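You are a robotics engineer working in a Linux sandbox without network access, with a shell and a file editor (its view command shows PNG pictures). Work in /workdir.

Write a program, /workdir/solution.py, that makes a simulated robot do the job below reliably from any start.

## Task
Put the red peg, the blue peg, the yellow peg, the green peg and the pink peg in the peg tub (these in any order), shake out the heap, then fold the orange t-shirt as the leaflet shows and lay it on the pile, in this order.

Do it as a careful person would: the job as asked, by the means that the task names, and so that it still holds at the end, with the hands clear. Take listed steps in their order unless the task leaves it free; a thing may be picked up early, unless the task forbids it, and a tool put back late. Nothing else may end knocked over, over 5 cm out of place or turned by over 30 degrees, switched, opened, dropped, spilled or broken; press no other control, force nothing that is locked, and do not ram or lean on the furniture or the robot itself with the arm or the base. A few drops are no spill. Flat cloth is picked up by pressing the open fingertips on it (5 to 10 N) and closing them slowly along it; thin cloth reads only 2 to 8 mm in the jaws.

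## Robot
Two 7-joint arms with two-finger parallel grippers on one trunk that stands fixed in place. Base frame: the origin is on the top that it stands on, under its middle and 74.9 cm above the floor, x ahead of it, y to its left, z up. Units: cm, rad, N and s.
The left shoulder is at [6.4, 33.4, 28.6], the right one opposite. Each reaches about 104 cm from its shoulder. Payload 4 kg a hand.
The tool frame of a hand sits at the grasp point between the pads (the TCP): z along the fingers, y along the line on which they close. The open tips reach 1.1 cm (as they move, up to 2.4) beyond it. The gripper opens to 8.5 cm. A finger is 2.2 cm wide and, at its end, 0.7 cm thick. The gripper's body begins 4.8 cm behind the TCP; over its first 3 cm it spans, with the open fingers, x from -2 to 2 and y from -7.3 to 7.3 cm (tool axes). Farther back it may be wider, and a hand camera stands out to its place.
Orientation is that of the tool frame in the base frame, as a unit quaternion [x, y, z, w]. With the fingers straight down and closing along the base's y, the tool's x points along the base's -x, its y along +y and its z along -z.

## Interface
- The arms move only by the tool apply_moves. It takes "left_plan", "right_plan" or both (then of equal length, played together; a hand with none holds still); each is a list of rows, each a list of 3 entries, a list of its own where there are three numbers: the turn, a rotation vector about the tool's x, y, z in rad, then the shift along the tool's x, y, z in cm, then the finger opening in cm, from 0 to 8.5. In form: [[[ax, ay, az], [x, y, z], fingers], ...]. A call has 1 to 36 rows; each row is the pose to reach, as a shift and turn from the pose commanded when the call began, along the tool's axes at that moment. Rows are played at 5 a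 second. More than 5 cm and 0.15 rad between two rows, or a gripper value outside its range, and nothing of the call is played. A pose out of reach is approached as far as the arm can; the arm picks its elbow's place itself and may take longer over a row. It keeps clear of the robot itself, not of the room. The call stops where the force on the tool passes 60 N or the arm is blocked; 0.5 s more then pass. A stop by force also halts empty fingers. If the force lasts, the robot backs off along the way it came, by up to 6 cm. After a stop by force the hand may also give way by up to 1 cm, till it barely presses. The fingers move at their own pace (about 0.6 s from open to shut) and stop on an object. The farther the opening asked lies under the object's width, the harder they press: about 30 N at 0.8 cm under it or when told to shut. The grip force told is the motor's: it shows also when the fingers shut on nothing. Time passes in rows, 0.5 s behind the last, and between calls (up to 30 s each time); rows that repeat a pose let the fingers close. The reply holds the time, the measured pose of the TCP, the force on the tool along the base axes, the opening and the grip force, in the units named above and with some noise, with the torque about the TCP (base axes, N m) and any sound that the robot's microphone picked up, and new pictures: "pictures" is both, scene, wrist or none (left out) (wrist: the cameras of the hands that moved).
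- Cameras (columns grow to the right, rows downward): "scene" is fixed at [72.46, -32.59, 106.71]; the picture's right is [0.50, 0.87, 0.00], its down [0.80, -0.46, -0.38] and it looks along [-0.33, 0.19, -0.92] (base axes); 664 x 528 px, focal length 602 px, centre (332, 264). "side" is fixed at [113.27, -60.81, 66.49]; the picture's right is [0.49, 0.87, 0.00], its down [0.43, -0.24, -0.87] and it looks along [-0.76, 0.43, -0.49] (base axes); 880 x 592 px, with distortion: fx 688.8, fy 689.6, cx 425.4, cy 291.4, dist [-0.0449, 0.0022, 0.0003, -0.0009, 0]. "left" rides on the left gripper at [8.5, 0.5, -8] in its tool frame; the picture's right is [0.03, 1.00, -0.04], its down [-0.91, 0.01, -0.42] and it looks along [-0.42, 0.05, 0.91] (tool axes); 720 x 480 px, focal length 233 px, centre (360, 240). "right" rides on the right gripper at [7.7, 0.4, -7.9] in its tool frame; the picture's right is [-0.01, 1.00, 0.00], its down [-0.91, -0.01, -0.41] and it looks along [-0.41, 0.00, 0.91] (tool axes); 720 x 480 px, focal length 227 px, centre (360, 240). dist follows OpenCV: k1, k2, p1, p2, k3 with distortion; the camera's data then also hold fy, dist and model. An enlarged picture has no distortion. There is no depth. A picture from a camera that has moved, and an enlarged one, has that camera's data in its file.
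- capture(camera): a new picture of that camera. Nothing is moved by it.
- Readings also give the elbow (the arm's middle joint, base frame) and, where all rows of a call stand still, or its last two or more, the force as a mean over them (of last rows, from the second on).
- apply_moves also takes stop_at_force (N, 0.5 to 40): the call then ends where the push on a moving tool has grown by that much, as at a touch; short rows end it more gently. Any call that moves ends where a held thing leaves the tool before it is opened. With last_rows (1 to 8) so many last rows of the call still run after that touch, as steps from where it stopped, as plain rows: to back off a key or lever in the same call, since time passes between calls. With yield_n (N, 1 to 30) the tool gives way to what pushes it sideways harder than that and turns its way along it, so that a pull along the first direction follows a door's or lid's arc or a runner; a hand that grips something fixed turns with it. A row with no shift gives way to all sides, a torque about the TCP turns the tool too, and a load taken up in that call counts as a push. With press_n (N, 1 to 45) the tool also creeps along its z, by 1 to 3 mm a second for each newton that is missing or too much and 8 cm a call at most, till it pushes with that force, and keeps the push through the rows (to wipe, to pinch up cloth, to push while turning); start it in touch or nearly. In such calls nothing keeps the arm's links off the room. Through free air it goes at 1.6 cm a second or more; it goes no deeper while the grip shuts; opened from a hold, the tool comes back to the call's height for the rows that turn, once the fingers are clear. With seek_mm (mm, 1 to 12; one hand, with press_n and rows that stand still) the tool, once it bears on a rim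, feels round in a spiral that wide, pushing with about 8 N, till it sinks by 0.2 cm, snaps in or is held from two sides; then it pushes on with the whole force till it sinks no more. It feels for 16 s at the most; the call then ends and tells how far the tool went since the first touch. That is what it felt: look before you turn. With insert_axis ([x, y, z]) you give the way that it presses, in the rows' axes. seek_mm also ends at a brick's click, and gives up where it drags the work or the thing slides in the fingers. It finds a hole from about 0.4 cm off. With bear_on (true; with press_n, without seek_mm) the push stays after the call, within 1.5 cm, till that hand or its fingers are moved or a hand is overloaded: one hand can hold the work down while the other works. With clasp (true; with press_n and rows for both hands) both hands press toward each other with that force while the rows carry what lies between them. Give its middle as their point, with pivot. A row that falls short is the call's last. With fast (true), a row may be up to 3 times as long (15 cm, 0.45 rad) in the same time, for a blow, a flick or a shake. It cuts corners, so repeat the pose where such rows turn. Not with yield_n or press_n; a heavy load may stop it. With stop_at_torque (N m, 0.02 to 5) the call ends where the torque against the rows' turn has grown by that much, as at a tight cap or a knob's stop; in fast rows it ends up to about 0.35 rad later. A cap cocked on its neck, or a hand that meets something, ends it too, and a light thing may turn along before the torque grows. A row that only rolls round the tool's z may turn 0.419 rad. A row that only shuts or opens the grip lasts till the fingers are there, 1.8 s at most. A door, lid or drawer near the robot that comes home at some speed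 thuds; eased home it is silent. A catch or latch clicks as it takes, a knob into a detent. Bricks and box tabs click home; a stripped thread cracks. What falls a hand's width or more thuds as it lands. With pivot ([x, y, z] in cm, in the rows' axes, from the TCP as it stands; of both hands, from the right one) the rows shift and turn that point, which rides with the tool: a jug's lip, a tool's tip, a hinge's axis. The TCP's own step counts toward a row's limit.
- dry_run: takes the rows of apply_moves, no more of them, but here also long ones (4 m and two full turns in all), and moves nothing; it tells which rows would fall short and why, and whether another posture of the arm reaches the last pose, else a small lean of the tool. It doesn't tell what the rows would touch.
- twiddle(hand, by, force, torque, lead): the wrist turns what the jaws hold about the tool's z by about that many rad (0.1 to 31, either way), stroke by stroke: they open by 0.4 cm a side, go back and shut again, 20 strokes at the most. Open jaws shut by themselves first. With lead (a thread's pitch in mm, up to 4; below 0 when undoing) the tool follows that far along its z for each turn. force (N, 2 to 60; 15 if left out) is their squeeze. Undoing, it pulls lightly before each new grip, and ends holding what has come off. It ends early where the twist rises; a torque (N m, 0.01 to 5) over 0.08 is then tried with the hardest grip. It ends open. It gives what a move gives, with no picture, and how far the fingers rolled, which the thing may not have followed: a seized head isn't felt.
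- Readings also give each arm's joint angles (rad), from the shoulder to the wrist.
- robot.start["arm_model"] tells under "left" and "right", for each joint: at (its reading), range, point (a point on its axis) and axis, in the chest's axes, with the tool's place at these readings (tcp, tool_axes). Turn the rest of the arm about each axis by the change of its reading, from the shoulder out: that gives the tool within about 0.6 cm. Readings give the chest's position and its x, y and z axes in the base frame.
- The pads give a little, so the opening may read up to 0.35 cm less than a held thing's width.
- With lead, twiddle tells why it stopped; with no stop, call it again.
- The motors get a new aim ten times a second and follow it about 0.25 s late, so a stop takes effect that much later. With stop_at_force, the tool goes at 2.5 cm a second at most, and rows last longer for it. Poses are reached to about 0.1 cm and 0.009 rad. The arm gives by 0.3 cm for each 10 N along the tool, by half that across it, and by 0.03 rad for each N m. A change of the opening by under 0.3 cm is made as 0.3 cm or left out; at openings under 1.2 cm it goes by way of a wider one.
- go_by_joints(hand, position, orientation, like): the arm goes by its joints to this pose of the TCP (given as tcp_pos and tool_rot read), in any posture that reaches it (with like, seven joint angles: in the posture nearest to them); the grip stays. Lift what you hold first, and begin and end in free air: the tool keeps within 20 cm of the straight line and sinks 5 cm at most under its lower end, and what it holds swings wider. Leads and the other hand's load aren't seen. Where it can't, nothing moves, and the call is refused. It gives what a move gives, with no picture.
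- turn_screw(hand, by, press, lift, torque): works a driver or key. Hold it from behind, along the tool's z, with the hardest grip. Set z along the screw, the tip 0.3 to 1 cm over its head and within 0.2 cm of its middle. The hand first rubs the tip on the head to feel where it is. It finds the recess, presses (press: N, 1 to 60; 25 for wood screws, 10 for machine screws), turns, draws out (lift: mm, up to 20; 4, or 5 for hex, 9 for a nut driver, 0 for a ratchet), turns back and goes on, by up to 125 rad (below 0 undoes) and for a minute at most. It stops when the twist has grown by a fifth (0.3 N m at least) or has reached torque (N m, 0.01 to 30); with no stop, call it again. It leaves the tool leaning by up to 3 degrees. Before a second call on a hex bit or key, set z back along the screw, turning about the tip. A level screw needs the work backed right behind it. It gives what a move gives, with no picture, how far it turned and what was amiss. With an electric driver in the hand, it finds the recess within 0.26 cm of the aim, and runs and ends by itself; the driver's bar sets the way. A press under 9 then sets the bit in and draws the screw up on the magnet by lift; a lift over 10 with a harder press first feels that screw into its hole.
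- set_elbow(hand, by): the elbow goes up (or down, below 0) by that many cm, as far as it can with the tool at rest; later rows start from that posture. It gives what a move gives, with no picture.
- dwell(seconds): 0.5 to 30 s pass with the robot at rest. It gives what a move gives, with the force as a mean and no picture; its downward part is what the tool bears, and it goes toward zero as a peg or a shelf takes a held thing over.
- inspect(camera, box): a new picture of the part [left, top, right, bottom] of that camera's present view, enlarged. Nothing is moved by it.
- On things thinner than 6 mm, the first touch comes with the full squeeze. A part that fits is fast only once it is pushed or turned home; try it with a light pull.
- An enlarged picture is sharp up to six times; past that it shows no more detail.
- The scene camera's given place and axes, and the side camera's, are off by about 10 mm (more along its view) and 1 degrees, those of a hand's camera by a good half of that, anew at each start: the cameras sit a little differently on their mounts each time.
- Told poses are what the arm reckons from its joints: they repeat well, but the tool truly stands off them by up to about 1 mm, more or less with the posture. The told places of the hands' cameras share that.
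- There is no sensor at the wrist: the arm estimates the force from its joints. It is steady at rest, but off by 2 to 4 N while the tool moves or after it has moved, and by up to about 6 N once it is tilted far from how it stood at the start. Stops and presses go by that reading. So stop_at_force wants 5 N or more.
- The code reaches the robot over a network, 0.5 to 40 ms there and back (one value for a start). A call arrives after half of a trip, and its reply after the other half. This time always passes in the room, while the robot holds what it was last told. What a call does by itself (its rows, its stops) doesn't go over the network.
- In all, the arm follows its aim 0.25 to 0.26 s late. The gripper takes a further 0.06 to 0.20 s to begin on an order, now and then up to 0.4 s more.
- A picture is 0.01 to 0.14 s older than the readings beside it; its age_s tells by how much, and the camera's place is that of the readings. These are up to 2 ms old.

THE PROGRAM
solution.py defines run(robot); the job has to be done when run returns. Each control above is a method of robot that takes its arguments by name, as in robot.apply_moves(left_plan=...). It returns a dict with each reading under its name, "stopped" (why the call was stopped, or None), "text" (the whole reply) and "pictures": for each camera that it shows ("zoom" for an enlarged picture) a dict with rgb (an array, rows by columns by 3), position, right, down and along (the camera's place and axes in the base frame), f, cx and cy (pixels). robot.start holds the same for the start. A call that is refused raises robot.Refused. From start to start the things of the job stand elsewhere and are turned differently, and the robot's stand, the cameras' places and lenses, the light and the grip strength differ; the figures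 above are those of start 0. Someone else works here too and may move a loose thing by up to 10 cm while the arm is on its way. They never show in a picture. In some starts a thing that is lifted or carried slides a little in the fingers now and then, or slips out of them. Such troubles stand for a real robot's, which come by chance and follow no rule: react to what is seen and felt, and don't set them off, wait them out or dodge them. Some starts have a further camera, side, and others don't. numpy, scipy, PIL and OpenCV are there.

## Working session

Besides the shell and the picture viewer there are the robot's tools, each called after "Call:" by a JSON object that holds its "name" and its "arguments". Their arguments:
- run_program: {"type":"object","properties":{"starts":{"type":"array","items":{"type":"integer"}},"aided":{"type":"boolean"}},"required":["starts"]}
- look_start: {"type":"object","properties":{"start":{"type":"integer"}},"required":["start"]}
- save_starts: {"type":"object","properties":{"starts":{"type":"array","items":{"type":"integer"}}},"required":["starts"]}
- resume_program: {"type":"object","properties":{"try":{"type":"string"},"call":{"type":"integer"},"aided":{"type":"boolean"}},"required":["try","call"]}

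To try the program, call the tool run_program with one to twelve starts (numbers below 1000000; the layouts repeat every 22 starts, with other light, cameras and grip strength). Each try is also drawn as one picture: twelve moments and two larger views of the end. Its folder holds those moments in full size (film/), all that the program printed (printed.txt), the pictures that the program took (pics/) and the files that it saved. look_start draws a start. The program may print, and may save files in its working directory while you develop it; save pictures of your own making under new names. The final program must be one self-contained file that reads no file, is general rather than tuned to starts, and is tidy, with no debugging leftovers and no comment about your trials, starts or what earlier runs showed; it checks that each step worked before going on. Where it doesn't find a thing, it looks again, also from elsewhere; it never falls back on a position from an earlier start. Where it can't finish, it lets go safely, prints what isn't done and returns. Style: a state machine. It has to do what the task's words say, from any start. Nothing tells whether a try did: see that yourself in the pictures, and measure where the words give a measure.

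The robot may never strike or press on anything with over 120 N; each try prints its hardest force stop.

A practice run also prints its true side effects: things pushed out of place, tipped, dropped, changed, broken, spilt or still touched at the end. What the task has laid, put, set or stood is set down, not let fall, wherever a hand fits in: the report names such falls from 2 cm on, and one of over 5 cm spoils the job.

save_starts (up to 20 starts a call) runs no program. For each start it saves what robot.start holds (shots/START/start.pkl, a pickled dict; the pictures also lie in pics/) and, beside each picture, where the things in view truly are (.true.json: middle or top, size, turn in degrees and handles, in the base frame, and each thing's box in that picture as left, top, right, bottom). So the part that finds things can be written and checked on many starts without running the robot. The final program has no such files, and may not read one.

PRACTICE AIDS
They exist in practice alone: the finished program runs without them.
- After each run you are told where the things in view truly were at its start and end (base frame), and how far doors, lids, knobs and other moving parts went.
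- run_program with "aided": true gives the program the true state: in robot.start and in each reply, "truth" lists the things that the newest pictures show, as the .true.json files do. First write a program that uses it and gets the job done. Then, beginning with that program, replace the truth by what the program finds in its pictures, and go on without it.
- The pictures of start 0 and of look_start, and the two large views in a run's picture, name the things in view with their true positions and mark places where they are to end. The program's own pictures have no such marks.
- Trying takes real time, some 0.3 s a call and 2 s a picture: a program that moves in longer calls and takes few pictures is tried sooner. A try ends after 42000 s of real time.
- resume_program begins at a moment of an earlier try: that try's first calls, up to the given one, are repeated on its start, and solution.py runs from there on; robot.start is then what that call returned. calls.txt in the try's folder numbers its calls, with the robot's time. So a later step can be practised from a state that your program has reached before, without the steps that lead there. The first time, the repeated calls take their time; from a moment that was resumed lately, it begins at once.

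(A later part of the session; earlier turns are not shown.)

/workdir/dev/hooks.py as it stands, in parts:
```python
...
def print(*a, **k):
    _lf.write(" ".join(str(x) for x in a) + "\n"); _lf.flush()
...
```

```bash
cd /workdir && cat dev/src/50_job.py
```

```text
# ---------------------------------------------------------------- the job

# How far ahead in its frame, and how high, the hands are while hanging cloth is laid down.
LAY_BY_HEM = ((42.5, 46), (42.5, 38), (39.5, 32), (6.5, 2.2), (1.5, 1.0))
LAY_BY_SHOULDERS = ((0, 44), (0, 36), (3, 30), (32, 2.2), (37, 1.0))
LAY_ON_PILE = ((14.6, 25), (14.6, 21), (10.1, 17.7), (-4.7, 4.2), (-7.7, 1.2), (-12.7, 1.2))
LAY_BY_DIAGONAL = ((27, 34), (27, 24), (4, 2.5), (0, 1.5))
LAY_BY_ONE_END = ((40, 52), (40, 44), (3, 5), (0, 2))
COLLAR_ON_PILE = np.array([(11.3, 5.1), (11.3, -5.1)])
FOLDINGS = 4
UNREADABLE = (ValueError, IndexError, cv2.error)        # raised where a picture lacks what is to be measured in it
TUB_SLOTS = ((-3.4, 0.0), (3.4, 0.0), (0.0, 0.0), (-1.7, 1.0), (1.7, 1.0))
OVER_RIM = TUB_TOP + 1.5


class Job:
    """The state machine. Each state is a method that does one step, checks it and returns the next state."""

    def __init__(self, robot):
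        self.room = Room()
        self.arms = Arms(robot, self.room)
        self.eyes = Eyes(self.arms)
        self.cloth = Cloth(self.arms, self.room)
        self.pile = Tray(self.arms, "pile", "pile", PILE_BOARD, PILE, PILE_TOP)
        self.board = Tray(self.arms, "board", "tub", PEG_BOARD, TUB, TUB_TOP)
        self.undone = ["put the pegs in the tub", "shake out the heap", "fold the t-shirt", "lay it neatly on the pile"]
        self.fallback = self.survey
        self.visits = {}
        self.views = []
        self.stowed, self.peg_places = 0, []
        self.pegs = self.peg = self.peg_in_hand = None
        self.shirt = self.laid = self.frame = self.layout = self.cover = self.after_pile = None
        self.widest = 0.0
        self.stands_tried = []

    def run(self):
        state = self.survey
        while state:
            try:
                state = state()
            except (Trouble, *UNREADABLE) as trouble:
                print(f"{state.__name__}: {trouble}")
                remedies = ((self.recover, 16), (self.give_up, 1), (self.stop, 3))
                state = next((remedy for remedy, most in remedies if self.again(remedy.__name__, most)), None)
        if self.undone:
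            print("Not done: " + "; ".join(self.undone))

    def again(self, what, most):
        """Count an attempt at something; false once there have been more than `most`."""
        self.visits[what] = self.visits.get(what, 0) + 1
        return self.visits[what] <= most

    def done(self, *steps):
        self.undone = [step for step in self.undone if step not in steps]

    # ---- getting out of trouble

    def recover(self):
        self.clear_hands()
        return self.fallback

    def give_up(self):
        self.fallback, self.after_pile = self.stop, self.return_board
        self.clear_hands()
        return self.return_pile

    def stop(self):
        self.fallback = self.stop
        self.clear_hands()

    def clear_hands(self):
        """Set down whatever is held, open the fingers and take both hands to their rests."""
        arms, room = self.arms, self.room
        full = [hand for hand in HANDS if arms.grip[hand] < 2 and arms.opening(hand) > arms.grip[hand] + 0.08
                and arms.tip(hand)[2] > room.highest(arms.tip(hand), 1.0) + 2.5]
        if full and self.again("set down", 2):
            tips = np.array([arms.tip(hand) for hand in full])
            shifts = room.grid.xy[::2, ::2].reshape(-1, 2) - tips[:, :2].mean(0)
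            cost = norm(shifts) + sum(5 * strain(hand, tip + xyz(shifts, 0.0))
                                      + 9 * over(10.0, room.grid.at(np.minimum(room.clear, room.inland), tip[:2] + shifts))
                                      for hand, tip in zip(full, tips))
            places = tips[:, :2] + shifts[np.argmin(cost)]
            arms.go({hand: [Way(xyz(place, z), arms.grip[hand]) for z in (max(tips[:, 2].max(), room.table + 8), room.table + 7)]
                     for hand, place in zip(full, places)})
            arms.nudge({hand: (room.surface(place) + 0.6 - arms.tip(hand)[2]) * UP for hand, place in zip(full, places)},
                       pace=(0.5, 0.1), stop_at_force=7)
        self.visits["set down"] = 0
        arms.nudge({hand: 0.3 * UP for hand in HANDS}, grip=2.8)
        if self.again("go to rest", 3):
            if any(norm(arms.tip(hand) - REST[hand]) > 2 for hand in HANDS) and self.visits["go to rest"] != 2:
                arms.part()
            arms.travel({}, 16.0)
        else:
            for hand in sorted(HANDS, key=lambda h: SIDE[h] * arms.tip(h)[1]):
                arms.unwind(hand, [*REST[hand], azimuth(hand, REST[hand]), 0, 0])
        self.visits["go to rest"] = 0

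    # ---- looking

    def look(self, points, height, anew):
        """A view of places on the table from about that far above them; if `anew`, rather by the other camera."""
        arms, eyes, points = self.arms, self.eyes, xyz(points, self.room.table)
        way = Way((points.min(0) + points.max(0)) / 2 + height * UP, 4.0, sees=points)
        hand = min(HANDS, key=lambda h: arms.cost({h: [way]}) + 0.005 * norm(arms.tip(h) - way.at)
                   + 100 * eyes.glare[h] + 9 * (anew and h == eyes.last_used))
        arms.travel({hand: way}, 16.0)
        return eyes.take(hand)

    def see_tray(self, tray, find):
        """Look for a board where it should stand, then where it came from, till it shows in the middle of a view."""
        expected = aimed = found = tray.frame
        halfway = expected.angle + expected.seen(tray.came_from or expected).angle / 2
        for height in (36.0, 44.0, 40.0, 52.0, 44.0):
            view = self.look(aimed.corners(np.add(tray.size, 10)), height, not found)
            found = find(view, self.room, aimed)
            if not found:
                aimed = tray.came_from if aimed is expected and tray.came_from else expected
                continue
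            tray.stands_at(Frame(found.origin, halfway + wrap(found.angle - halfway, math.pi)))
            if norm(found.origin - aimed.origin) < 6:
                return view
            aimed = tray.frame
        raise Trouble(f"the {tray.name} is not to be seen")

    def survey(self):
        arms = self.arms
        if not self.again("survey", 3):
            return self.stop
        arms.rise(41.0)
        self.views, shift = [], 7.0 * (self.visits["survey"] - 1)
        self.visits["study pile"] = self.visits["look for pegs"] = 0
        for k, (x, y, z, heading, tilt) in enumerate(((48, 25, 48, 0, 40), (40, 22, 46, 90, 22), (44, 24, 35, -50, 14))):
            poses = {hand: [x + shift, SIDE[hand] * (y + shift), z, SIDE[hand] * deg(heading),
                            *(deg(tilt) * along(SIDE[hand] * deg(heading)))] for hand in HANDS}
            if k == 0:
                for hand in sorted(HANDS, key=lambda h: SIDE[h] * arms.tip(h)[1]):
                    arms.unwind(hand, poses[hand])
            else:
                arms.play({hand: [np.array([*pose, 4.0])] for hand, pose in poses.items()}, BRISK, hold=1)
            self.views += [self.eyes.take(hand) for hand in HANDS]
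        self.eyes.balance(self.views)
        self.eyes.calibrate(self.views)
        return self.touch_table if self.room.survey(self.views) else self.survey

    def touch_table(self):
        """Feel for the table's height at a bare place."""
        arms, room = self.arms, self.room
        bare = room.grid.depth(room.bare & (room.clear > 0))
        places = xyz(room.grid.xy[bare > 5], 0.0)
        costs = {hand: strain(hand, places) + 0.03 * norm(places[:, :2] - room.heap) + 0.3 * over(11.0, bare[bare > 5])
                 for hand in HANDS}
        ways = {hand: Way(places[np.argmin(costs[hand])] + 2.5 * UP, 0.0, 0.0, deg(90), tilt=0.0) for hand in HANDS}
        hand = min(HANDS, key=lambda h: arms.cost({h: [ways[h]]}))
        arms.travel({hand: ways[hand]}, 16.0)
        if not arms.nudge({hand: -5.5 * UP}, pace=(0.25, 0.1), stop_at_force=6):
            raise Trouble("the table was not felt")
        room.table = arms.tip(hand)[2] + 0.13
        arms.nudge({hand: 4 * UP})
        return self.choose_peg

    # ---- pegs

    def choose_peg(self):
        """See which pegs are still outside the tub and pick the next one."""
        room = self.room
        self.fallback = self.choose_peg
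        if not self.again("look for pegs", 5):
            return self.survey if self.again("search for pegs", 1) else self.study_pile
        doubts = self.visits["look for pegs"] - 1
        view = self.look(room.board.corners((36, 30)) + 8 * min(doubts, 1) * along(2.0 * doubts), 38.0 + 4 * doubts, doubts > 0)
        tub = find_tub(view, room)
        room.tub = tub or room.tub
        board = find_board(view, room, room.board)
        room.board = board if board and board.near(room.board, 12.0, deg(45)) else room.board
        room.update()
        self.pegs, all_in = find_pegs(view, room, Grid(room.board, (76, 66), 0.2)), self.stowed >= len(PEG_COLOURS)
        left = [peg for peg in self.pegs if self.tries(peg) < (6 if peg.whole and not all_in else 2)
                and (not all_in or peg.whole and norm(peg.frame.origin - room.board.origin) < 30)]
        if tub and all_in and not left:
            self.done("put the pegs in the tub")
            return self.study_pile
        if not (tub and left):
            return self.choose_peg
        self.peg = min(left, key=lambda p: self.tries(p) + 1.5 * (not p.whole) + norm(p.frame.origin - tub.origin) / 50)
        self.peg_places.append(self.peg.frame.origin)
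        self.visits["look for pegs"] *= not self.peg.whole
        return self.take_peg if self.again("peg", 22) else self.stop

    def tries(self, peg):
        """How often a hand has gone for a peg at that place."""
        return sum(norm(place - peg.frame.origin) < 3 for place in self.peg_places)

    def take_peg(self):
        """Look at the peg from close above till the hand is well placed, and pick it up.

        Gloss can hide its colour from there; then a place at which it has twice shown from farther off will do.
        """
        arms, peg = self.arms, self.peg
        others = [other for other in self.pegs if other is not peg]

        def way(height):
            shift, opening, level = peg_grip(peg, others, self.room)
            return Way(xyz(peg.frame.world((shift, 0)), level + height), opening, peg.frame.angle + math.pi / 2,
                       deg(10), deg(42 if self.tries(self.peg) < 3 else 56), deg(16))

        stowing = self.in_tub(TUB_FLOOR + 0.5)
        hand = min(HANDS, key=lambda h: arms.cost({h: [way(9.0), way(0.5)]}) + arms.cost({h: [stowing]})
                   + 4 * self.visits.get((peg.colour, h), 0) + 40 * self.eyes.glare[h])
        self.again((peg.colour, hand), 0)
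        for _ in range(3):
            arms.travel({hand: way(9.0)}, 14.0, {hand: [way(0.5)]})
            aimed, seen = peg, find_pegs(self.eyes.take(hand), self.room, Grid(peg.frame, (30, 30), 0.1))
            peg = min(seen, key=lambda p: norm(p.frame.origin - aimed.frame.origin), default=None)
            if not peg or norm(peg.frame.origin - aimed.frame.origin) > (12 if peg.colour == aimed.colour else 2.5):
                if not aimed.whole or self.tries(aimed) < 2:
                    return self.choose_peg
                peg = aimed
            off = np.abs(aimed.frame.local(peg.frame.origin))
            if off[1] < 0.8 and off[0] < 0.8 + abs(PEG_LENGTH - peg.length) / 2:
                peg = peg if peg.length > PEG_LENGTH - 0.8 else aimed
                break
        arms.go({hand: [way(3.0)]}, {hand: [way(0.5)]})
        touched = arms.go({hand: [way(0.5)]}, pace=GENTLE, stop_at_force=8)
        arms.nudge({hand: (0.3 if touched else -0.1) * UP}, grip=0.6)
        if not 0.8 < arms.opening(hand) < 2.6:
            arms.nudge({hand: [0.3 * UP, 0.3 * UP, 8 * UP]}, grip=4.0)
            return self.choose_peg
        pose = arms.pose(hand)
        self.peg_in_hand = hand, (peg.frame.origin - pose[:2]) @ along(pose[3]), pose[4:6] @ along(pose[3])
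        arms.go({hand: [replace(way(8.0), grip=0.6)]})
        return self.carry_peg

    def in_tub(self, height, offset=0.0, pitch=0.0):
        """The way of a hand that took a peg at that pitch and holds it over the next free slot of the tub."""
        room, slot, kept = self.room, TUB_SLOTS[min(self.stowed, 4)][0], float(np.clip(pitch, -deg(28), deg(28)))
        dip = PEG_LENGTH / 2 * math.sin(abs(pitch - kept))
        return Way(xyz(room.tub.world((slot, 0)) - offset, room.table + height + dip), 0.6, room.tub.angle,
                   pitch=kept, tilt=0.0, cant=deg(16))

    def carry_peg(self):
        """Bring the peg just over the tub's rim; if the tub is not where it was, look for it from higher up."""
        arms, room = self.arms, self.room
        hand, _, pitch = self.peg_in_hand
        way = partial(self.in_tub, pitch=pitch)
        inward, onward = unit((way(0.0).at - arms.tip(hand))[:2]), {hand: [way(TUB_FLOOR + 1)]}
        arms.travel({hand: replace(way(9.0, 10 * inward), slack=deg(15), tilt=deg(14))}, 9.0, onward)
        arms.go({hand: [way(OVER_RIM, 6 * inward), way(OVER_RIM)]}, onward)
        for attempt in range(3):
            tub = find_tub(self.eyes.take(hand), room)
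            moved = norm(tub.origin - room.tub.origin) if tub else np.inf
            if moved < 1.5 or attempt and moved > 12:
                break
            if attempt:
                room.tub = tub
                room.update()
            arms.travel({hand: way(12.0)}, 9.0, onward)
        if arms.opening(hand) < 0.8:
            raise Trouble("the peg left the fingers")
        return self.stow_peg

    def stow_peg(self):
        """Lower the peg, as level as it lay, into the next free slot of the tub."""
        arms, (hand, ahead, pitch) = self.arms, self.peg_in_hand
        offset, layer = ahead * along(arms.pose(hand)[3]), TUB_SLOTS[min(self.stowed, 4)][1]
        above, lowest, clear = (self.in_tub(height, offset, pitch) for height in (OVER_RIM, TUB_FLOOR + 0.5 + layer, 8.0))
        self.stowed += 1
        self.visits["look for pegs"] = 0
        arms.go({hand: [above]}, {hand: [lowest]})
        arms.go({hand: [lowest]}, pace=(0.4, 0.1), stop_at_force=7)
        arms.nudge({hand: 0.1 * UP}, grip=2.7)
        arms.go({hand: [replace(clear, grip=2.7)]})
        return self.choose_peg
```

```bash
cd /workdir && ls runs/051_start148 runs/051_start5; cat runs/051_start148/log.txt | cut -c1-170 | head -120
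```

```text
runs/051_start148:
calls.txt
film
film.png
log.txt
p004.pkl
p005.pkl
p007.pkl
p008.pkl
p010.pkl
p011.pkl
p018.pkl
p021.pkl
p028.pkl
p034.pkl
p036.pkl
p043.pkl
p045.pkl
p051.pkl
p054.pkl
p056.pkl
p063.pkl
p065.pkl
p071.pkl
p073.pkl
p075.pkl
p082.pkl
p084.pkl
p092.pkl
p094.pkl
p096.pkl
p102.pkl
p104.pkl
p106.pkl
p108.pkl
p110.pkl
p117.pkl
p119.pkl
p125.pkl
p127.pkl
p129.pkl
p131.pkl
p133.pkl
p137.pkl
p138.pkl
p140.pkl
p141.pkl
p143.pkl
p144.pkl
p151.pkl
p153.pkl
p155.pkl
p157.pkl
pics
printed.txt
solution.py

runs/051_start5:
calls.txt
film
film.png
log.txt
p004.pkl
p005.pkl
p007.pkl
p008.pkl
p010.pkl
p011.pkl
p018.pkl
p021.pkl
p028.pkl
p034.pkl
p036.pkl
p043.pkl
p049.pkl
p051.pkl
p058.pkl
p064.pkl
p066.pkl
p073.pkl
p075.pkl
p081.pkl
p083.pkl
p090.pkl
p096.pkl
pics
printed.txt
solution.py
== survey t=0 c0
   c1 [1s] t=1.6 apply_m5 L[21,78.5,42.1] h180 l[0,0] o3.96 F[-0,-0,0] sw4 R[39,1.9,42.2] h180 l[-0,0] o4.03 F[-2,-0,0] sw1
   c2 [9s] t=10.0 go_by_j R[48,-25,48] h0 l[40,-0] o4.03 F[-0,-3,0] sw1
   c3 [13s] t=14.7 go_by_j L[48,25,48] h0 l[40,0] o3.96 F[-1,2,-0] sw1
   c4 [14s] t=14.7 capture
   c5 [16s] t=14.7 capture
   c6 [19s] t=17.4 apply_m7 L[40.1,22,46] h90 l[-0,22] o3.96 F[0,0,-0] sw1 R[40,-22,46] h-90 l[0,-22] o4.03 F[-1,-1,0] sw0
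   c7 [20s] t=17.4 capture
   c8 [21s] t=17.4 capture
   c9 [24s] t=20.7 apply_m10 L[44,24,35] h-50 l[9,-11] o3.96 F[-2,0,1] sw17 R[44,-24,35] h50 l[9,11] o4.03 F[0,-1,0] sw17
   c10 [24s] t=20.7 capture
   c11 [25s] t=20.7 capture
   room {'table': -0.4, 'leaflet': ([34.0, -5.0], 231), 'pile': ([-25.7, 1.2], 36), 'board': ([35.4, 50.8], 124), 'tub': ([35.4, 50.8], 124), 'heap': array([14.09051724, 
== touch_table t=20.7 c11
   c12 [32s] t=26.0 apply_m16 L[41.9,44,36] h-45 l[-0,0] o3.96 F[-0,-1,1] sw18 R[22.5,35.4,2.6] h75 l[0,-0] o0.0 F[-1,-1,-1] sw7
   c13 [34s] t=27.8 set_elb L[41.9,44,36] h-45 l[-0,0] o3.96 F[-0,0,-0] sw8
   c14 [36s] t=29.7 set_elb R[22.5,35.4,2.5] h75 l[0,0] o0.0 F[-1,-1,-0] sw3
   c15 [41s] t=33.8 apply_m23 R[22.5,35.4,-1] h75 l[0,0] o0.0 F[-1,-1,1] sw3 !! stopped in row 18 (right hand): TOUCH
   c16 [43s] t=35.3 apply_m1 R[22.6,35.4,2.8] h75 l[0,0] o0.0 F[0,-2,1] sw3
   room {'table': np.float64(-0.8892117358349986), 'leaflet': ([34.0, -5.0], 231), 'pile': ([-25.7, 1.2], 36), 'board': ([35.4, 50.8], 124), 'tub': ([35.4, 50.8], 124), '
== choose_peg t=35.3 c16
   c17 [47s] t=40.8 apply_m18 L[29.5,56.5,27.1] h-45 l[-0,-0] o3.96 F[-1,1,1] sw6 R[41.9,-44,36.2] h30 l[-0,-0] o3.01 F[-0,-1,0] sw1
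   c18 [49s] t=40.8 capture
== take_peg t=40.8 c18
   c19 [51s] t=43.0 apply_m6 L[34.5,52.4,8.9] h-57 l[0,-0] o3.96 F[1,-0,-0] sw12
   c20 [52s] t=44.4 set_elb L[34.6,52.5,9] h-57 l[0,-0] o3.96 F[-1,0,1] sw7
   c21 [52s] t=44.4 capture
   c22 [53s] t=45.6 apply_m2 L[34.4,52.4,3] h-57 l[-0,0] o3.96 F[-0,1,2] sw7
   c23 [55s] t=47.3 apply_m2 L[34.6,52.4,0.5] h-57 l[0,0] o3.96 F[0,-0,0] sw6
   c24 [56s] t=48.4 apply_m1 L[34.6,52.4,0.6] h-57 l[-0,0] o1.64 F[-0,-0,1] sw6
   c25 [57s] t=49.4 apply_m2 L[34.5,52.4,8.1] h-57 l[0,-0] o1.64 F[-1,-1,0] sw7
== carry_peg t=49.4 c25
   c26 [59s] t=50.5 apply_m3 L[35,50.8,8.1] h-56 l[-0,0] o1.64 F[0,1,2] sw7
   c27 [60s] t=51.9 apply_m4 L[37.9,41.3,5] h-56 l[-0,0] o1.64 F[0,1,0] sw6
   c28 [61s] t=51.9 capture
== stow_peg t=51.9 c28
   c29 [62s] t=52.7 apply_m1 L[37.9,41.3,5.1] h-56 l[-0,0] o1.64 F[-2,1,0] sw6
   c30 [66s] t=55.4 apply_m11 L[37.9,41.2,0.9] h-56 l[0,0] o1.64 F[-1,1,1] sw6
   c31 [67s] t=56.6 apply_m1 L[37.9,41.2,0.9] h-56 l[0,0] o2.68 F[-1,1,1] sw6
   c32 [67s] t=57.5 apply_m2 L[37.9,41.2,7.2] h-56 l[-0,0] o2.68 F[1,0,-0] sw7
== choose_peg t=57.5 c32
   c33 [69s] t=60.1 apply_m9 L[28.2,46.9,26.9] h30 l[-0,0] o4.0 F[-1,1,1] sw0
   c34 [70s] t=60.1 capture
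== take_peg t=60.1 c34
   c35 [73s] t=62.8 apply_m8 L[29.9,49.6,9] h116 l[0,-0] o4.0 F[-0,1,1] sw2
   c36 [73s] t=62.8 capture
   c37 [74s] t=64.3 apply_m2 L[29.9,49.8,3.1] h116 l[6,-13] o4.0 F[-0,2,1] sw2
   c38 [76s] t=65.9 apply_m2 L[29.8,49.7,0.4] h117 l[6,-13] o4.0 F[-1,1,1] sw3
   c39 [77s] t=67.0 apply_m1 L[29.8,49.7,0.5] h117 l[6,-12] o1.73 F[-2,0,1] sw3
   c40 [78s] t=68.0 apply_m2 L[29.9,49.8,8.1] h117 l[6,-12] o1.73 F[-0,0,-1] sw1
== carry_peg t=68.0 c40
   c41 [80s] t=69.1 apply_m3 L[34.3,48.2,8.1] h124 l[8,-12] o1.73 F[-1,1,2] sw1
   c42 [81s] t=70.5 apply_m4 L[43.7,45.1,5] h124 l[7,-11] o1.73 F[-2,2,1] sw1
   c43 [82s] t=70.5 capture
   c44 [84s] t=72.0 apply_m4 L[43.6,45.2,11.2] h124 l[8,-12] o1.73 F[-1,1,0] sw0
   c45 [85s] t=72.0 capture
== stow_peg t=72.0 c45
   c46 [86s] t=73.1 apply_m2 L[43.7,45,5] h124 l[8,-12] o1.73 F[-1,1,0] sw1
   c47 [90s] t=75.8 apply_m11 L[43.7,45.1,0.9] h124 l[8,-11] o1.73 F[-1,0,2] sw2
   c48 [90s] t=76.7 apply_m1 L[43.7,45.1,1] h124 l[8,-12] o2.68 F[-1,2,1] sw2
   c49 [91s] t=77.7 apply_m2 L[43.7,45,7.2] h124 l[8,-11] o2.68 F[-1,-0,0] sw1
== choose_peg t=77.7 c49
   c50 [94s] t=80.9 apply_m11 L[29.5,45.1,26.8] h45 l[0,-0] o4.03 F[-1,-0,0] sw2
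   c51 [94s] t=80.9 capture
== choose_peg t=80.9 c51
   c52 [98s] t=85.4 apply_m16 L[42.1,44.1,36] h45 l[-0,-0] o4.03 F[-1,0,-1] sw6 R[28.6,33,27.7] h120 l[-7,27] o4.0 F[-0,-1,0] sw10
   c53 [99s] t=87.3 set_elb R[28.7,32.9,27.8] h120 l[-7,27] o4.0 F[-1,-1,0] sw3
   c54 [100s] t=87.3 capture
== take_peg t=87.3 c54
   c55 [104s] t=92.1 apply_m18 L[26.2,58.5,9.1] h130 l[-0,0] o4.03 F[-1,1,1] sw4 R[42,-44,36] h30 l[-0,0] o4.0 F[-1,0,-0] sw2
   c56 [104s] t=92.1 capture
   c57 [106s] t=93.3 apply_m2 L[26.2,58.4,2.9] h132 l[5,-5] o4.03 F[-0,1,1] sw6
   c58 [107s] t=94.8 apply_m1 L[26.3,58.4,0.5] h132 l[5,-5] o4.03 F[-1,0,0] sw6
   c59 [108s] t=95.9 apply_m1 L[26.3,58.4,0.6] h132 l[5,-5] o1.73 F[-1,1,0] sw6
   c60 [109s] t=96.9 apply_m2 L[26.4,58.4,8] h132 l[5,-5] o1.73 F[-1,1,0] sw6
== carry_peg t=96.9 c60
   c61 [111s] t=98.4 apply_m4 L[34.2,50.1,8] h124 l[-0,-0] o1.73 F[-0,0,1] sw4
   c62 [113s] t=99.7 apply_m4 L[41,43,5.1] h124 l[4,-6] o1.73 F[-1,1,1] sw6
   c63 [113s] t=99.7 capture
   c64 [115s] t=101.2 apply_m4 L[41,43,11.2] h124 l[4,-6] o1.73 F[-2,1,1] sw5
   c65 [116s] t=101.2 capture
== stow_peg t=101.2 c65
   c66 [117s] t=102.4 apply_m2 L[40.9,43,5] h124 l[4,-6] o1.73 F[1,0,1] sw5
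   c67 [120s] t=105.1 apply_m11 L[41.1,42.9,0.9] h124 l[4,-6] o1.73 F[-0,-0,3] sw5
   c68 [121s] t=106.1 apply_m1 L[41.1,42.9,1] h124 l[4,-6] o2.65 F[-0,0,1] sw5
   c69 [122s] t=107.0 apply_m2 L[41.1,42.9,7.2] h124 l[4,-6] o2.65 F[0,0,0] sw5
== choose_peg t=107.0 c69
   c70 [124s] t=109.8 apply_m7 L[29.5,45.2,26.9] h45 l[0,-0] o4.0 F[-1,0,-1] sw1
   c71 [125s] t=109.8 capture
== choose_peg t=109.8 c71
   c72 [129s] t=114.2 apply_m16 L[42,44,35.9] h45 l[-0,0] o4.0 F[-1,2,0] sw5 R[29.1,32.8,27.6] h120 l[-7,27] o4.0 F[0,-2,-1] sw2
   c73 [129s] t=114.2 capture
== take_peg t=114.2 c73
   c74 [133s] t=118.7 apply_m18 L[31.8,62.7,9] h116 l[-0,-0] o4.0 F[-2,0,2] sw3 R[42,-44.1,35.9] h30 l[0,0] o4.0 F[-1,-1,0] sw2
   c75 [133s] t=118.7 capture
   c76 [134s] t=120.1 apply_m2 L[32,62.4,3] h119 l[0,0] o4.0 F[-0,1,2] sw3
   c77 [135s] t=121.6 apply_m2 L[32,62.6,0.5] h119 l[-0,-0] o4.0 F[-0,0,3] sw3
   c78 [137s] t=122.8 apply_m1 L[32,62.6,0.6] h119 l[-0,-0] o1.64 F[-0,-0,0] sw3
   c79 [138s] t=123.8 apply_m2 L[32,62.4,8] h119 l[-0,0] o1.64 F[-0,1,1] sw3
== carry_peg t=123.8 c79
   c80 [140s] t=125.3 apply_m4 L[36,51.4,8.1] h124 l[0,-0] o1.64 F[-1,1,1] sw3
   c81 [141s] t=126.7 apply_m4 L[39.6,42,5.1] h124 l[-0,-0] o1.64 F[-0,1,1] sw3
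   c82 [142s] t=126.7 capture
   c83 [143s] t=127.9 apply_m3 L[39.6,42.2,11.1] h124 l[0,-0] o1.64 F[-0,-0,-1] sw2
   c84 [144s] t=127.9 capture
== stow_peg t=127.9 c84
   c85 [145s] t=128.9 apply_m2 L[39.4,42,5.1] h124 l[0,-0] o1.64 F[-0,1,1] sw3
   c86 [148s] t=131.2 apply_m8 L[39.6,42.2,2] h124 l[0,0] o1.64 F[-1,-0,2] sw2
   c87 [149s] t=132.1 apply_m1 L[39.6,42.2,2] h124 l[0,0] o2.72 F[-1,0,2] sw2
   c88 [150s] t=133.2 apply_m2 L[39.5,42.1,7.2] h124 l[-0,-0] o2.72 F[-2,1,1] sw2
== choose_peg t=133.2 c88
   c89 [152s] t=135.7 apply_m7 L[29.5,45.2,26.9] h45 l[1,-0] o3.96 F[-0,-0,2] sw16
   c90 [154s] t=137.5 set_elb L[29.5,45.2,27] h45 l[0,-0] o3.96 F[-0,-0,1] sw3
   c91 [157s] t=142.5 go_by_j L[29.5,45.2,27] h45 l[0,-0] o3.96 F[-0,1,0] sw1
   c92 [158s] t=142.5 capture
== choose_peg t=142.5 c92
   c93 [162s] t=147.9 apply_m16 L[42,43.9,36] h45 l[0,0] o3.96 F[-1,1,0] sw3 R[20.6,35,27.4] h60 l[-4,38] o4.0 F[-1,-2,-1] sw0
   c94 [163s] t=147.9 capture
== take_peg t=147.9 c94
   c95 [167s] t=152.9 apply_m16 L[26.9,70.3,8.1] h-14 l[-0,-0] o3.96 F[-2,0,1] sw7 R[41.6,-44,35.9] h30 l[0,0] o4.0 F[-0,-1,-0] sw2
```

```bash
cd /workdir && python3 - <<'E'
import glob,re
for d in sorted(glob.glob('runs/051_*')):
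    st=None;out=[];n=0
    for l in open(d+'/log.txt'):
        if l.startswith('=='):
            if st: out.append(f"{st}{n}")
            s=l.split()[1]; st={'carry_peg':'C','choose_peg':'c','take_peg':'t','recover':'R'}.get(s); n=0
        elif 'capture' in l: n+=1
    print(d[-8:],' '.join(out))
E
sed -n 120,200p runs/051_start148/log.txt | cut -c1-150
```

```text
start138 c1 t1 C1 c1 t1 C1 c1 t1 C1 c1 t1 C1 c1 t1 C1
start148 c1 t1 C1 c1 t1 C2 c1 c1 t1 C2 c1 c1 t1 C2 c1 c1 t1 c1 c1 c1 c1 t1 C2 c1 c1 c1 c1 c1 c0 c1 c1 c1
start174 c1 t1 C1 c1 t1 C1 c1 t1 C1 c1 t1 C1 c1 t1 C1
start181 c1 t1 C1 c1 t1 C1 c1 t1 C1 c1 t1 C1 c1 t1 C1
start182 c1 t1 C1 c1 t1 C1 c1 t1 C1 c1 t1 C1 c1 t1 C1
start185 c1 t1 C1 c1 t1 C1 c1 t1 C1 c1 t1 c1 t1 C1 c1 t1 C1
_start21 c1 t1 C1 c1 t1 C1 c1 t1 C1 c1 t1 C1 c1 t1 C1
_start36 c1 t1 C1 c1 t1 C1 c1 t1 C1 c1 t1 C2 c1 t1 C2
_start40 c1 t1 C1 c1 t1 C1 c1 t1 C1 c1 t1 C1 c1 t1 C1
1_start5 c1 t1 C1 c1 t1 C1 c1 t1 C1 c1 t1 C2 c1 t1 C1
_start61 c1 t1 C1 c1 t1 C1 c1 t1 C1 c1 t1 C1 c1 t1 C1
_start99 c1 t1 C1 c1 t1 C1 c1 t1 C1 c1 t1 C1 c1 t1 C1
   c95 [167s] t=152.9 apply_m16 L[26.9,70.3,8.1] h-14 l[-0,-0] o3.96 F[-2,0,1] sw7 R[41.6,-44,35.9] h30 l[0,0] o4.0 F[-0,-1,-0] sw2
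   c96 [167s] t=152.9 capture
   c97 [169s] t=154.1 apply_m2 L[27.2,70.3,2.1] h-14 l[0,-0] o3.96 F[-1,1,0] sw7
   c98 [170s] t=155.6 apply_m1 L[26.9,70.3,-0.4] h-14 l[-0,0] o3.96 F[0,0,1] sw7
   c99 [170s] t=156.7 apply_m1 L[26.9,70.3,-0.3] h-14 l[-0,0] o0.56 F[-0,1,1] sw7
   c100 [172s] t=158.1 apply_m4 L[27,70.3,7.4] h-14 l[-0,0] o4.09 F[0,0,2] sw7
== choose_peg t=158.1 c100
   c101 [174s] t=161.0 apply_m7 L[28.1,47,27.2] h30 l[-0,-0] o4.09 F[-0,1,0] sw0
   c102 [174s] t=161.0 capture
== choose_peg t=161.0 c102
   c103 [179s] t=166.4 apply_m16 L[42,44,36] h30 l[-0,0] o4.09 F[-1,0,1] sw2 R[20.4,34.8,27.3] h60 l[-4,38] o4.0 F[-1,-3,-1] sw0
   c104 [180s] t=166.4 capture
== choose_peg t=166.4 c104
   c105 [184s] t=171.6 apply_m17 L[22.8,40.6,35] h30 l[0,-0] o4.09 F[0,-1,1] sw3 R[41.6,-44.1,36] h30 l[-0,-0] o4.0 F[-1,-1,-0] sw2
   c106 [184s] t=171.6 capture
== choose_peg t=171.6 c106
   c107 [188s] t=176.3 apply_m15 L[42,44,36] h16 l[-0,0] o4.09 F[-2,1,0] sw2 R[31.4,36.1,35.4] h30 l[15,33] o4.0 F[-0,-1,-1] sw4
   c108 [188s] t=176.3 capture
== take_peg t=176.3 c108
   c109 [192s] t=180.5 apply_m16 L[32.7,74.9,8] h-9 l[0,-0] o4.09 F[-2,1,2] sw4 R[41.8,-44,35.7] h30 l[0,0] o4.0 F[-0,-0,-1] sw2
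   c110 [192s] t=180.5 capture
   c111 [193s] t=181.7 apply_m2 L[32.5,75,2.2] h-8 l[0,-0] o4.09 F[0,1,1] sw4
   c112 [195s] t=183.3 apply_m2 L[32.4,74.9,-0.5] h-8 l[0,-0] o4.09 F[-1,0,3] sw4
   c113 [196s] t=184.4 apply_m1 L[32.4,74.9,-0.3] h-8 l[0,-0] o1.67 F[-0,1,3] sw4
   c114 [198s] t=186.1 apply_m2 L[32.5,74.9,7.1] h-8 l[0,-0] o1.67 F[-1,1,0] sw4
== carry_peg t=186.1 c114
   c115 [200s] t=188.0 apply_m6 L[39.2,53.3,8.1] h-56 l[-0,-0] o1.67 F[-2,-1,0] sw8
   c116 [201s] t=189.3 apply_m4 L[42.4,43.9,5.1] h-56 l[-0,0] o1.67 F[-2,2,1] sw7
   c117 [202s] t=189.3 capture
   c118 [204s] t=190.6 apply_m3 L[42.4,44.1,11.2] h-56 l[0,-0] o1.67 F[-1,0,-0] sw7
   c119 [204s] t=190.6 capture
== stow_peg t=190.6 c119
   c120 [206s] t=192.3 apply_m2 L[42.3,44,5.1] h-56 l[0,-0] o1.67 F[-1,1,0] sw7
   c121 [209s] t=194.6 apply_m9 L[42.3,43.9,1.9] h-56 l[-0,-0] o1.67 F[-1,1,2] sw7
   c122 [210s] t=195.6 apply_m1 L[42.3,44,2] h-56 l[-0,-0] o2.72 F[-2,1,0] sw7
   c123 [211s] t=196.7 apply_m2 L[42.3,43.9,7.1] h-56 l[0,-0] o2.72 F[-1,1,1] sw7
== choose_peg t=196.7 c123
   c124 [213s] t=198.8 apply_m7 L[28.7,56.7,26.7] h-60 l[-13,-8] o4.03 F[-1,-1,2] sw5
   c125 [214s] t=198.8 capture
== choose_peg t=198.8 c125
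   c126 [218s] t=203.3 apply_m16 L[42.1,44,36.1] h-60 l[0,0] o4.03 F[-2,0,1] sw4 R[20.5,35,27.1] h60 l[-3,38] o4.0 F[0,-2,-2] sw0
   c127 [218s] t=203.3 capture
== choose_peg t=203.3 c127
   c128 [223s] t=208.7 apply_m18 L[25.6,51.8,35] h-60 l[0,0] o4.03 F[-1,0,1] sw1 R[42,-44.1,35.7] h30 l[-0,0] o4.0 F[-1,-2,-0] sw3
   c129 [223s] t=208.7 capture
== choose_peg t=208.7 c129
   c130 [227s] t=213.3 apply_m15 L[41.9,44.2,36] h-60 l[-0,-0] o4.03 F[-2,0,0] sw4 R[31.4,36.2,35.5] h30 l[15,33] o4.0 F[-1,-3,1] sw4
   c131 [228s] t=213.3 capture
== choose_peg t=213.3 c131
   c132 [232s] t=218.4 apply_m17 L[29.9,65.8,43.1] h-60 l[-0,0] o4.03 F[-1,0,1] sw3 R[42,-44,35.8] h30 l[0,-0] o4.0 F[-2,-0,-1] sw3
   c133 [232s] t=218.4 capture
== choose_peg t=218.4 c133
== survey t=218.4 c133
   c134 [234s] t=220.5 apply_m3 L[29.8,65.9,43.1] h-60 l[-0,0] o4.03 F[-0,1,-0] sw3 R[43.9,-44.7,40.9] h30 l[0,-0] o4.0 F[-1,-0,-1] sw3
   c135 [236s] t=224.0 go_by_j R[55,-31.9,48] h-0 l[40,0] o4.0 F[-0,-3,-0] sw0
   c136 [240s] t=230.3 go_by_j L[55,32,48] h-0 l[40,0] o4.03 F[-3,3,2] sw0
   c137 [241s] t=230.3 capture
   c138 [241s] t=230.3 capture
   c139 [243s] t=233.0 apply_m7 L[47,29,46] h90 l[-0,22] o4.03 F[0,1,1] sw3 R[47,-29,46] h-90 l[-0,-22] o4.0 F[-0,-1,-0] sw3
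   c140 [244s] t=233.0 capture
   c141 [245s] t=233.0 capture
   c142 [247s] t=236.1 apply_m10 L[51.1,31,35.1] h-50 l[9,-11] o4.03 F[-1,1,1] sw21 R[51,-31,35] h50 l[9,11] o4.0 F[0,-1,0] sw21
   c143 [248s] t=236.1 capture
   c144 [248s] t=236.1 capture
   room {'table': np.float64(-0.8892117358349986), 'leaflet': ([33.5, -4.8], 230), 'pile': ([-23.6, 0.8], 132), 'board': ([34.9, 51.7], 124), 'tub': (
== touch_table t=236.1 c144
   c145 [254s] t=241.6 apply_m18 L[41.9,44,35.9] h-45 l[-0,0] o4.03 F[1,1,1] sw19 R[22.7,35.6,2.8] h75 l[-0,0] o0.0 F[-0,-1,0] sw8
   c146 [255s] t=243.7 set_elb L[41.9,44,36] h-45 l[-0,0] o4.03 F[-0,1,1] sw7
   c147 [257s] t=246.0 set_elb R[22.7,35.6,2.6] h75 l[-0,0] o0.0 F[0,-1,0] sw2
   c148 [261s] t=250.3 apply_m23 R[22.8,35.6,-1] h75 l[-0,0] o0.0 F[-0,-2,0] sw2 !! stopped in row 19 (right hand): TOUCH
   c149 [262s] t=251.8 apply_m1 R[22.8,35.6,2.9] h75 l[-0,0] o0.0 F[1,-1,0] sw2
   room {'table': np.float64(-0.8801470832241801), 'leaflet': ([33.5, -4.8], 230), 'pile': ([-23.6, 0.8], 132), 'board': ([34.9, 51.7], 124), 'tub': (
== choose_peg t=251.8 c149
   c150 [266s] t=257.2 apply_m18 L[29,57.3,27] h-45 l[-0,0] o4.03 F[-2,1,0] sw4 R[41.9,-43.9,36.1] h30 l[0,-0] o3.01 F[-1,-1,-0] sw0
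   c151 [267s] t=257.2 capture
== choose_peg t=257.2 c151
   c152 [271s] t=262.5 apply_m16 L[41.9,44.1,36.1] h-45 l[0,-0] o4.03 F[-1,-0,1] sw6 R[20.7,35,27.5] h60 l[-4,38] o4.0 F[-2,-3,-1] sw6
   c153 [271s] t=262.5 capture
== choose_peg t=262.5 c153
   c154 [276s] t=267.8 apply_m18 L[24,50.7,35] h-45 l[-0,0] o4.03 F[1,0,2] sw3 R[41.5,-44.1,36] h30 l[0,0] o4.0 F[-1,-2,0] sw0
   c155 [276s] t=267.8 capture
```

```bash
cd /workdir && cat runs/051_start148/printed.txt | tail -5; ls runs/051_start148/pics | head -80 | tr '\n' ' '; cat tools/zs.py; grep -n "def find_tub" -A42 dev/src/25_room.py
```

```text
000_left.json 000_left.png 000_right.json 000_right.png 000_scene.json 000_scene.png 000_side.json 000_side.png 005_left.json 005_left.png 006_right.json 006_right.png 009_left.json 009_left.png 010_right.json 010_right.png 012_left.json 012_left.png 013_right.json 013_right.png 023_left.json 023_left.png 026_left.json 026_left.png 034_left.json 034_left.png 042_left.json 042_left.png 044_left.json 044_left.png 052_left.json 052_left.png 055_left.json 055_left.png 062_left.json 062_left.png 066_right.json 066_right.png 069_left.json 069_left.png 077_left.json 077_left.png 079_left.json 079_left.png 086_left.json 086_left.png 089_right.json 089_right.png 091_left.json 091_left.png 099_left.json 099_left.png 101_left.json 101_left.png 111_left.json 111_left.png 114_right.json 114_right.png 116_left.json 116_left.png 123_left.json 123_left.png 126_right.json 126_right.png 128_left.json 128_left.png 131_right.json 131_right.png 133_left.json 133_left.png 141_left.json 141_left.png 143_left.json 143_left.png 150_left.json 150_left.png 152_right.json 152_right.png 155_left.json 155_left.png """zs.py run:start:pic ... raw pictures of final-build runs"""
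import sys; sys.path.insert(0,'/workdir/tools')
from pk import *
ims=[]; W=int(os.environ.get('W',280))
for a in sys.argv[1:]:
    r,s,cs=a.split(':')
    for c in cs.split(','):
        f=glob.glob(f'/workdir/runs/{int(r):03d}_start{s}/pics/{int(c):03d}_*.png')[0]; i=cv2.imread(f)[...,::-1]
        k=min(W/i.shape[1],W*0.8/i.shape[0]); im=cv2.resize(i,None,fx=k,fy=k,interpolation=cv2.INTER_AREA); label(im,f'{s}:{c}'); ims.append(im)
sheet(ims,'/workdir/view/a.png',int(os.environ.get('N',6)))
193:def find_tub(view, room):
194-    """The tub's frame, along its longer side; None if it does not show."""
195-    grid = Grid(room.tub, (46, 46), 0.2)
196-    tones = view.sample(xyz(grid.xy, room.table + TUB_TOP))
197-    wood = ~is_table(tones) & is_lit(tones) & grid.box(room.board, PEG_BOARD) & ~grid.box(room.tub, TUB)
198-    if grid.area(wood) < 20:
199-        return None
200-    steel = is_pale(tones) & is_lit(tones) & (tones[..., 1] > np.percentile(tones[wood, 1], 30) + 0.11)
201-    steel = ndimage.binary_fill_holes(grid.closed(grid.opened(steel, 0.25), 0.8))
202-    unsure = ~steel & (~is_lit(tones) | (hue_and_strength(tones)[1] > 0.45))
203-    frame = room.tub
204-    for turns in (np.arange(-90, 90, 6), np.arange(-4, 5)):
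205-        frame, score = fit_rectangle(grid, steel + 0.6 * unsure, ~steel, TUB, frame.angle + np.radians(turns))
206-    return frame if score > 0.8 else None
207-
208-
209-def find_board(view, room, frame):
210-    """The peg board's frame, which is about the given one; None if it does not show."""
211-    for cell, size, turns in ((0.5, (76, 76), np.arange(-90, 90, 5)), (0.2, (44, 30), np.arange(-4, 4.1, 0.5))):
212-        grid = Grid(frame, size, cell)
213-        tones = view.sample(xyz(grid.xy, room.table + BOARD_TOP))
214-        wood = grid.closed(grid.opened((tones[..., 0] > 0.06) & (tones[..., 2] > -0.45), 0.5), 1.0)
215-        wood |= ndimage.binary_fill_holes(wood) & ~is_table(tones)
216-        wood &= ~grid.box(room.leaflet, LEAFLET) & ~grid.box(room.pile, PILE_BOARD)
217-        sure = wood * np.where(room.grid.at(room.top, grid.xy), 1 - 0.15 * is_pale(tones), 0.55)
218-        frame, score = fit_rectangle(grid, sure, sure < 1, PEG_BOARD, frame.angle + np.radians(turns))
219-    return frame if score > 0.75 else None
220-
221-
222-@dataclass
223-class Peg:
224-    colour: str
225-    frame: Frame
226-    foot: float
227-    length: float
228-
229-    @property
230-    def whole(self):
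231-        return abs(self.length - PEG_LENGTH) < 1
232-
233-
234-def find_pegs(view, room, grid):
235-    """The best match outside the tub for each peg: a narrow patch that has more of its colour than what is round it."""
```

```bash
cd /workdir && W=560 N=3 python3 tools/zs.py 51:148:23,62,66,111,150,152
```

```text
/workdir/view/a.png (746, 1680, 3)
```

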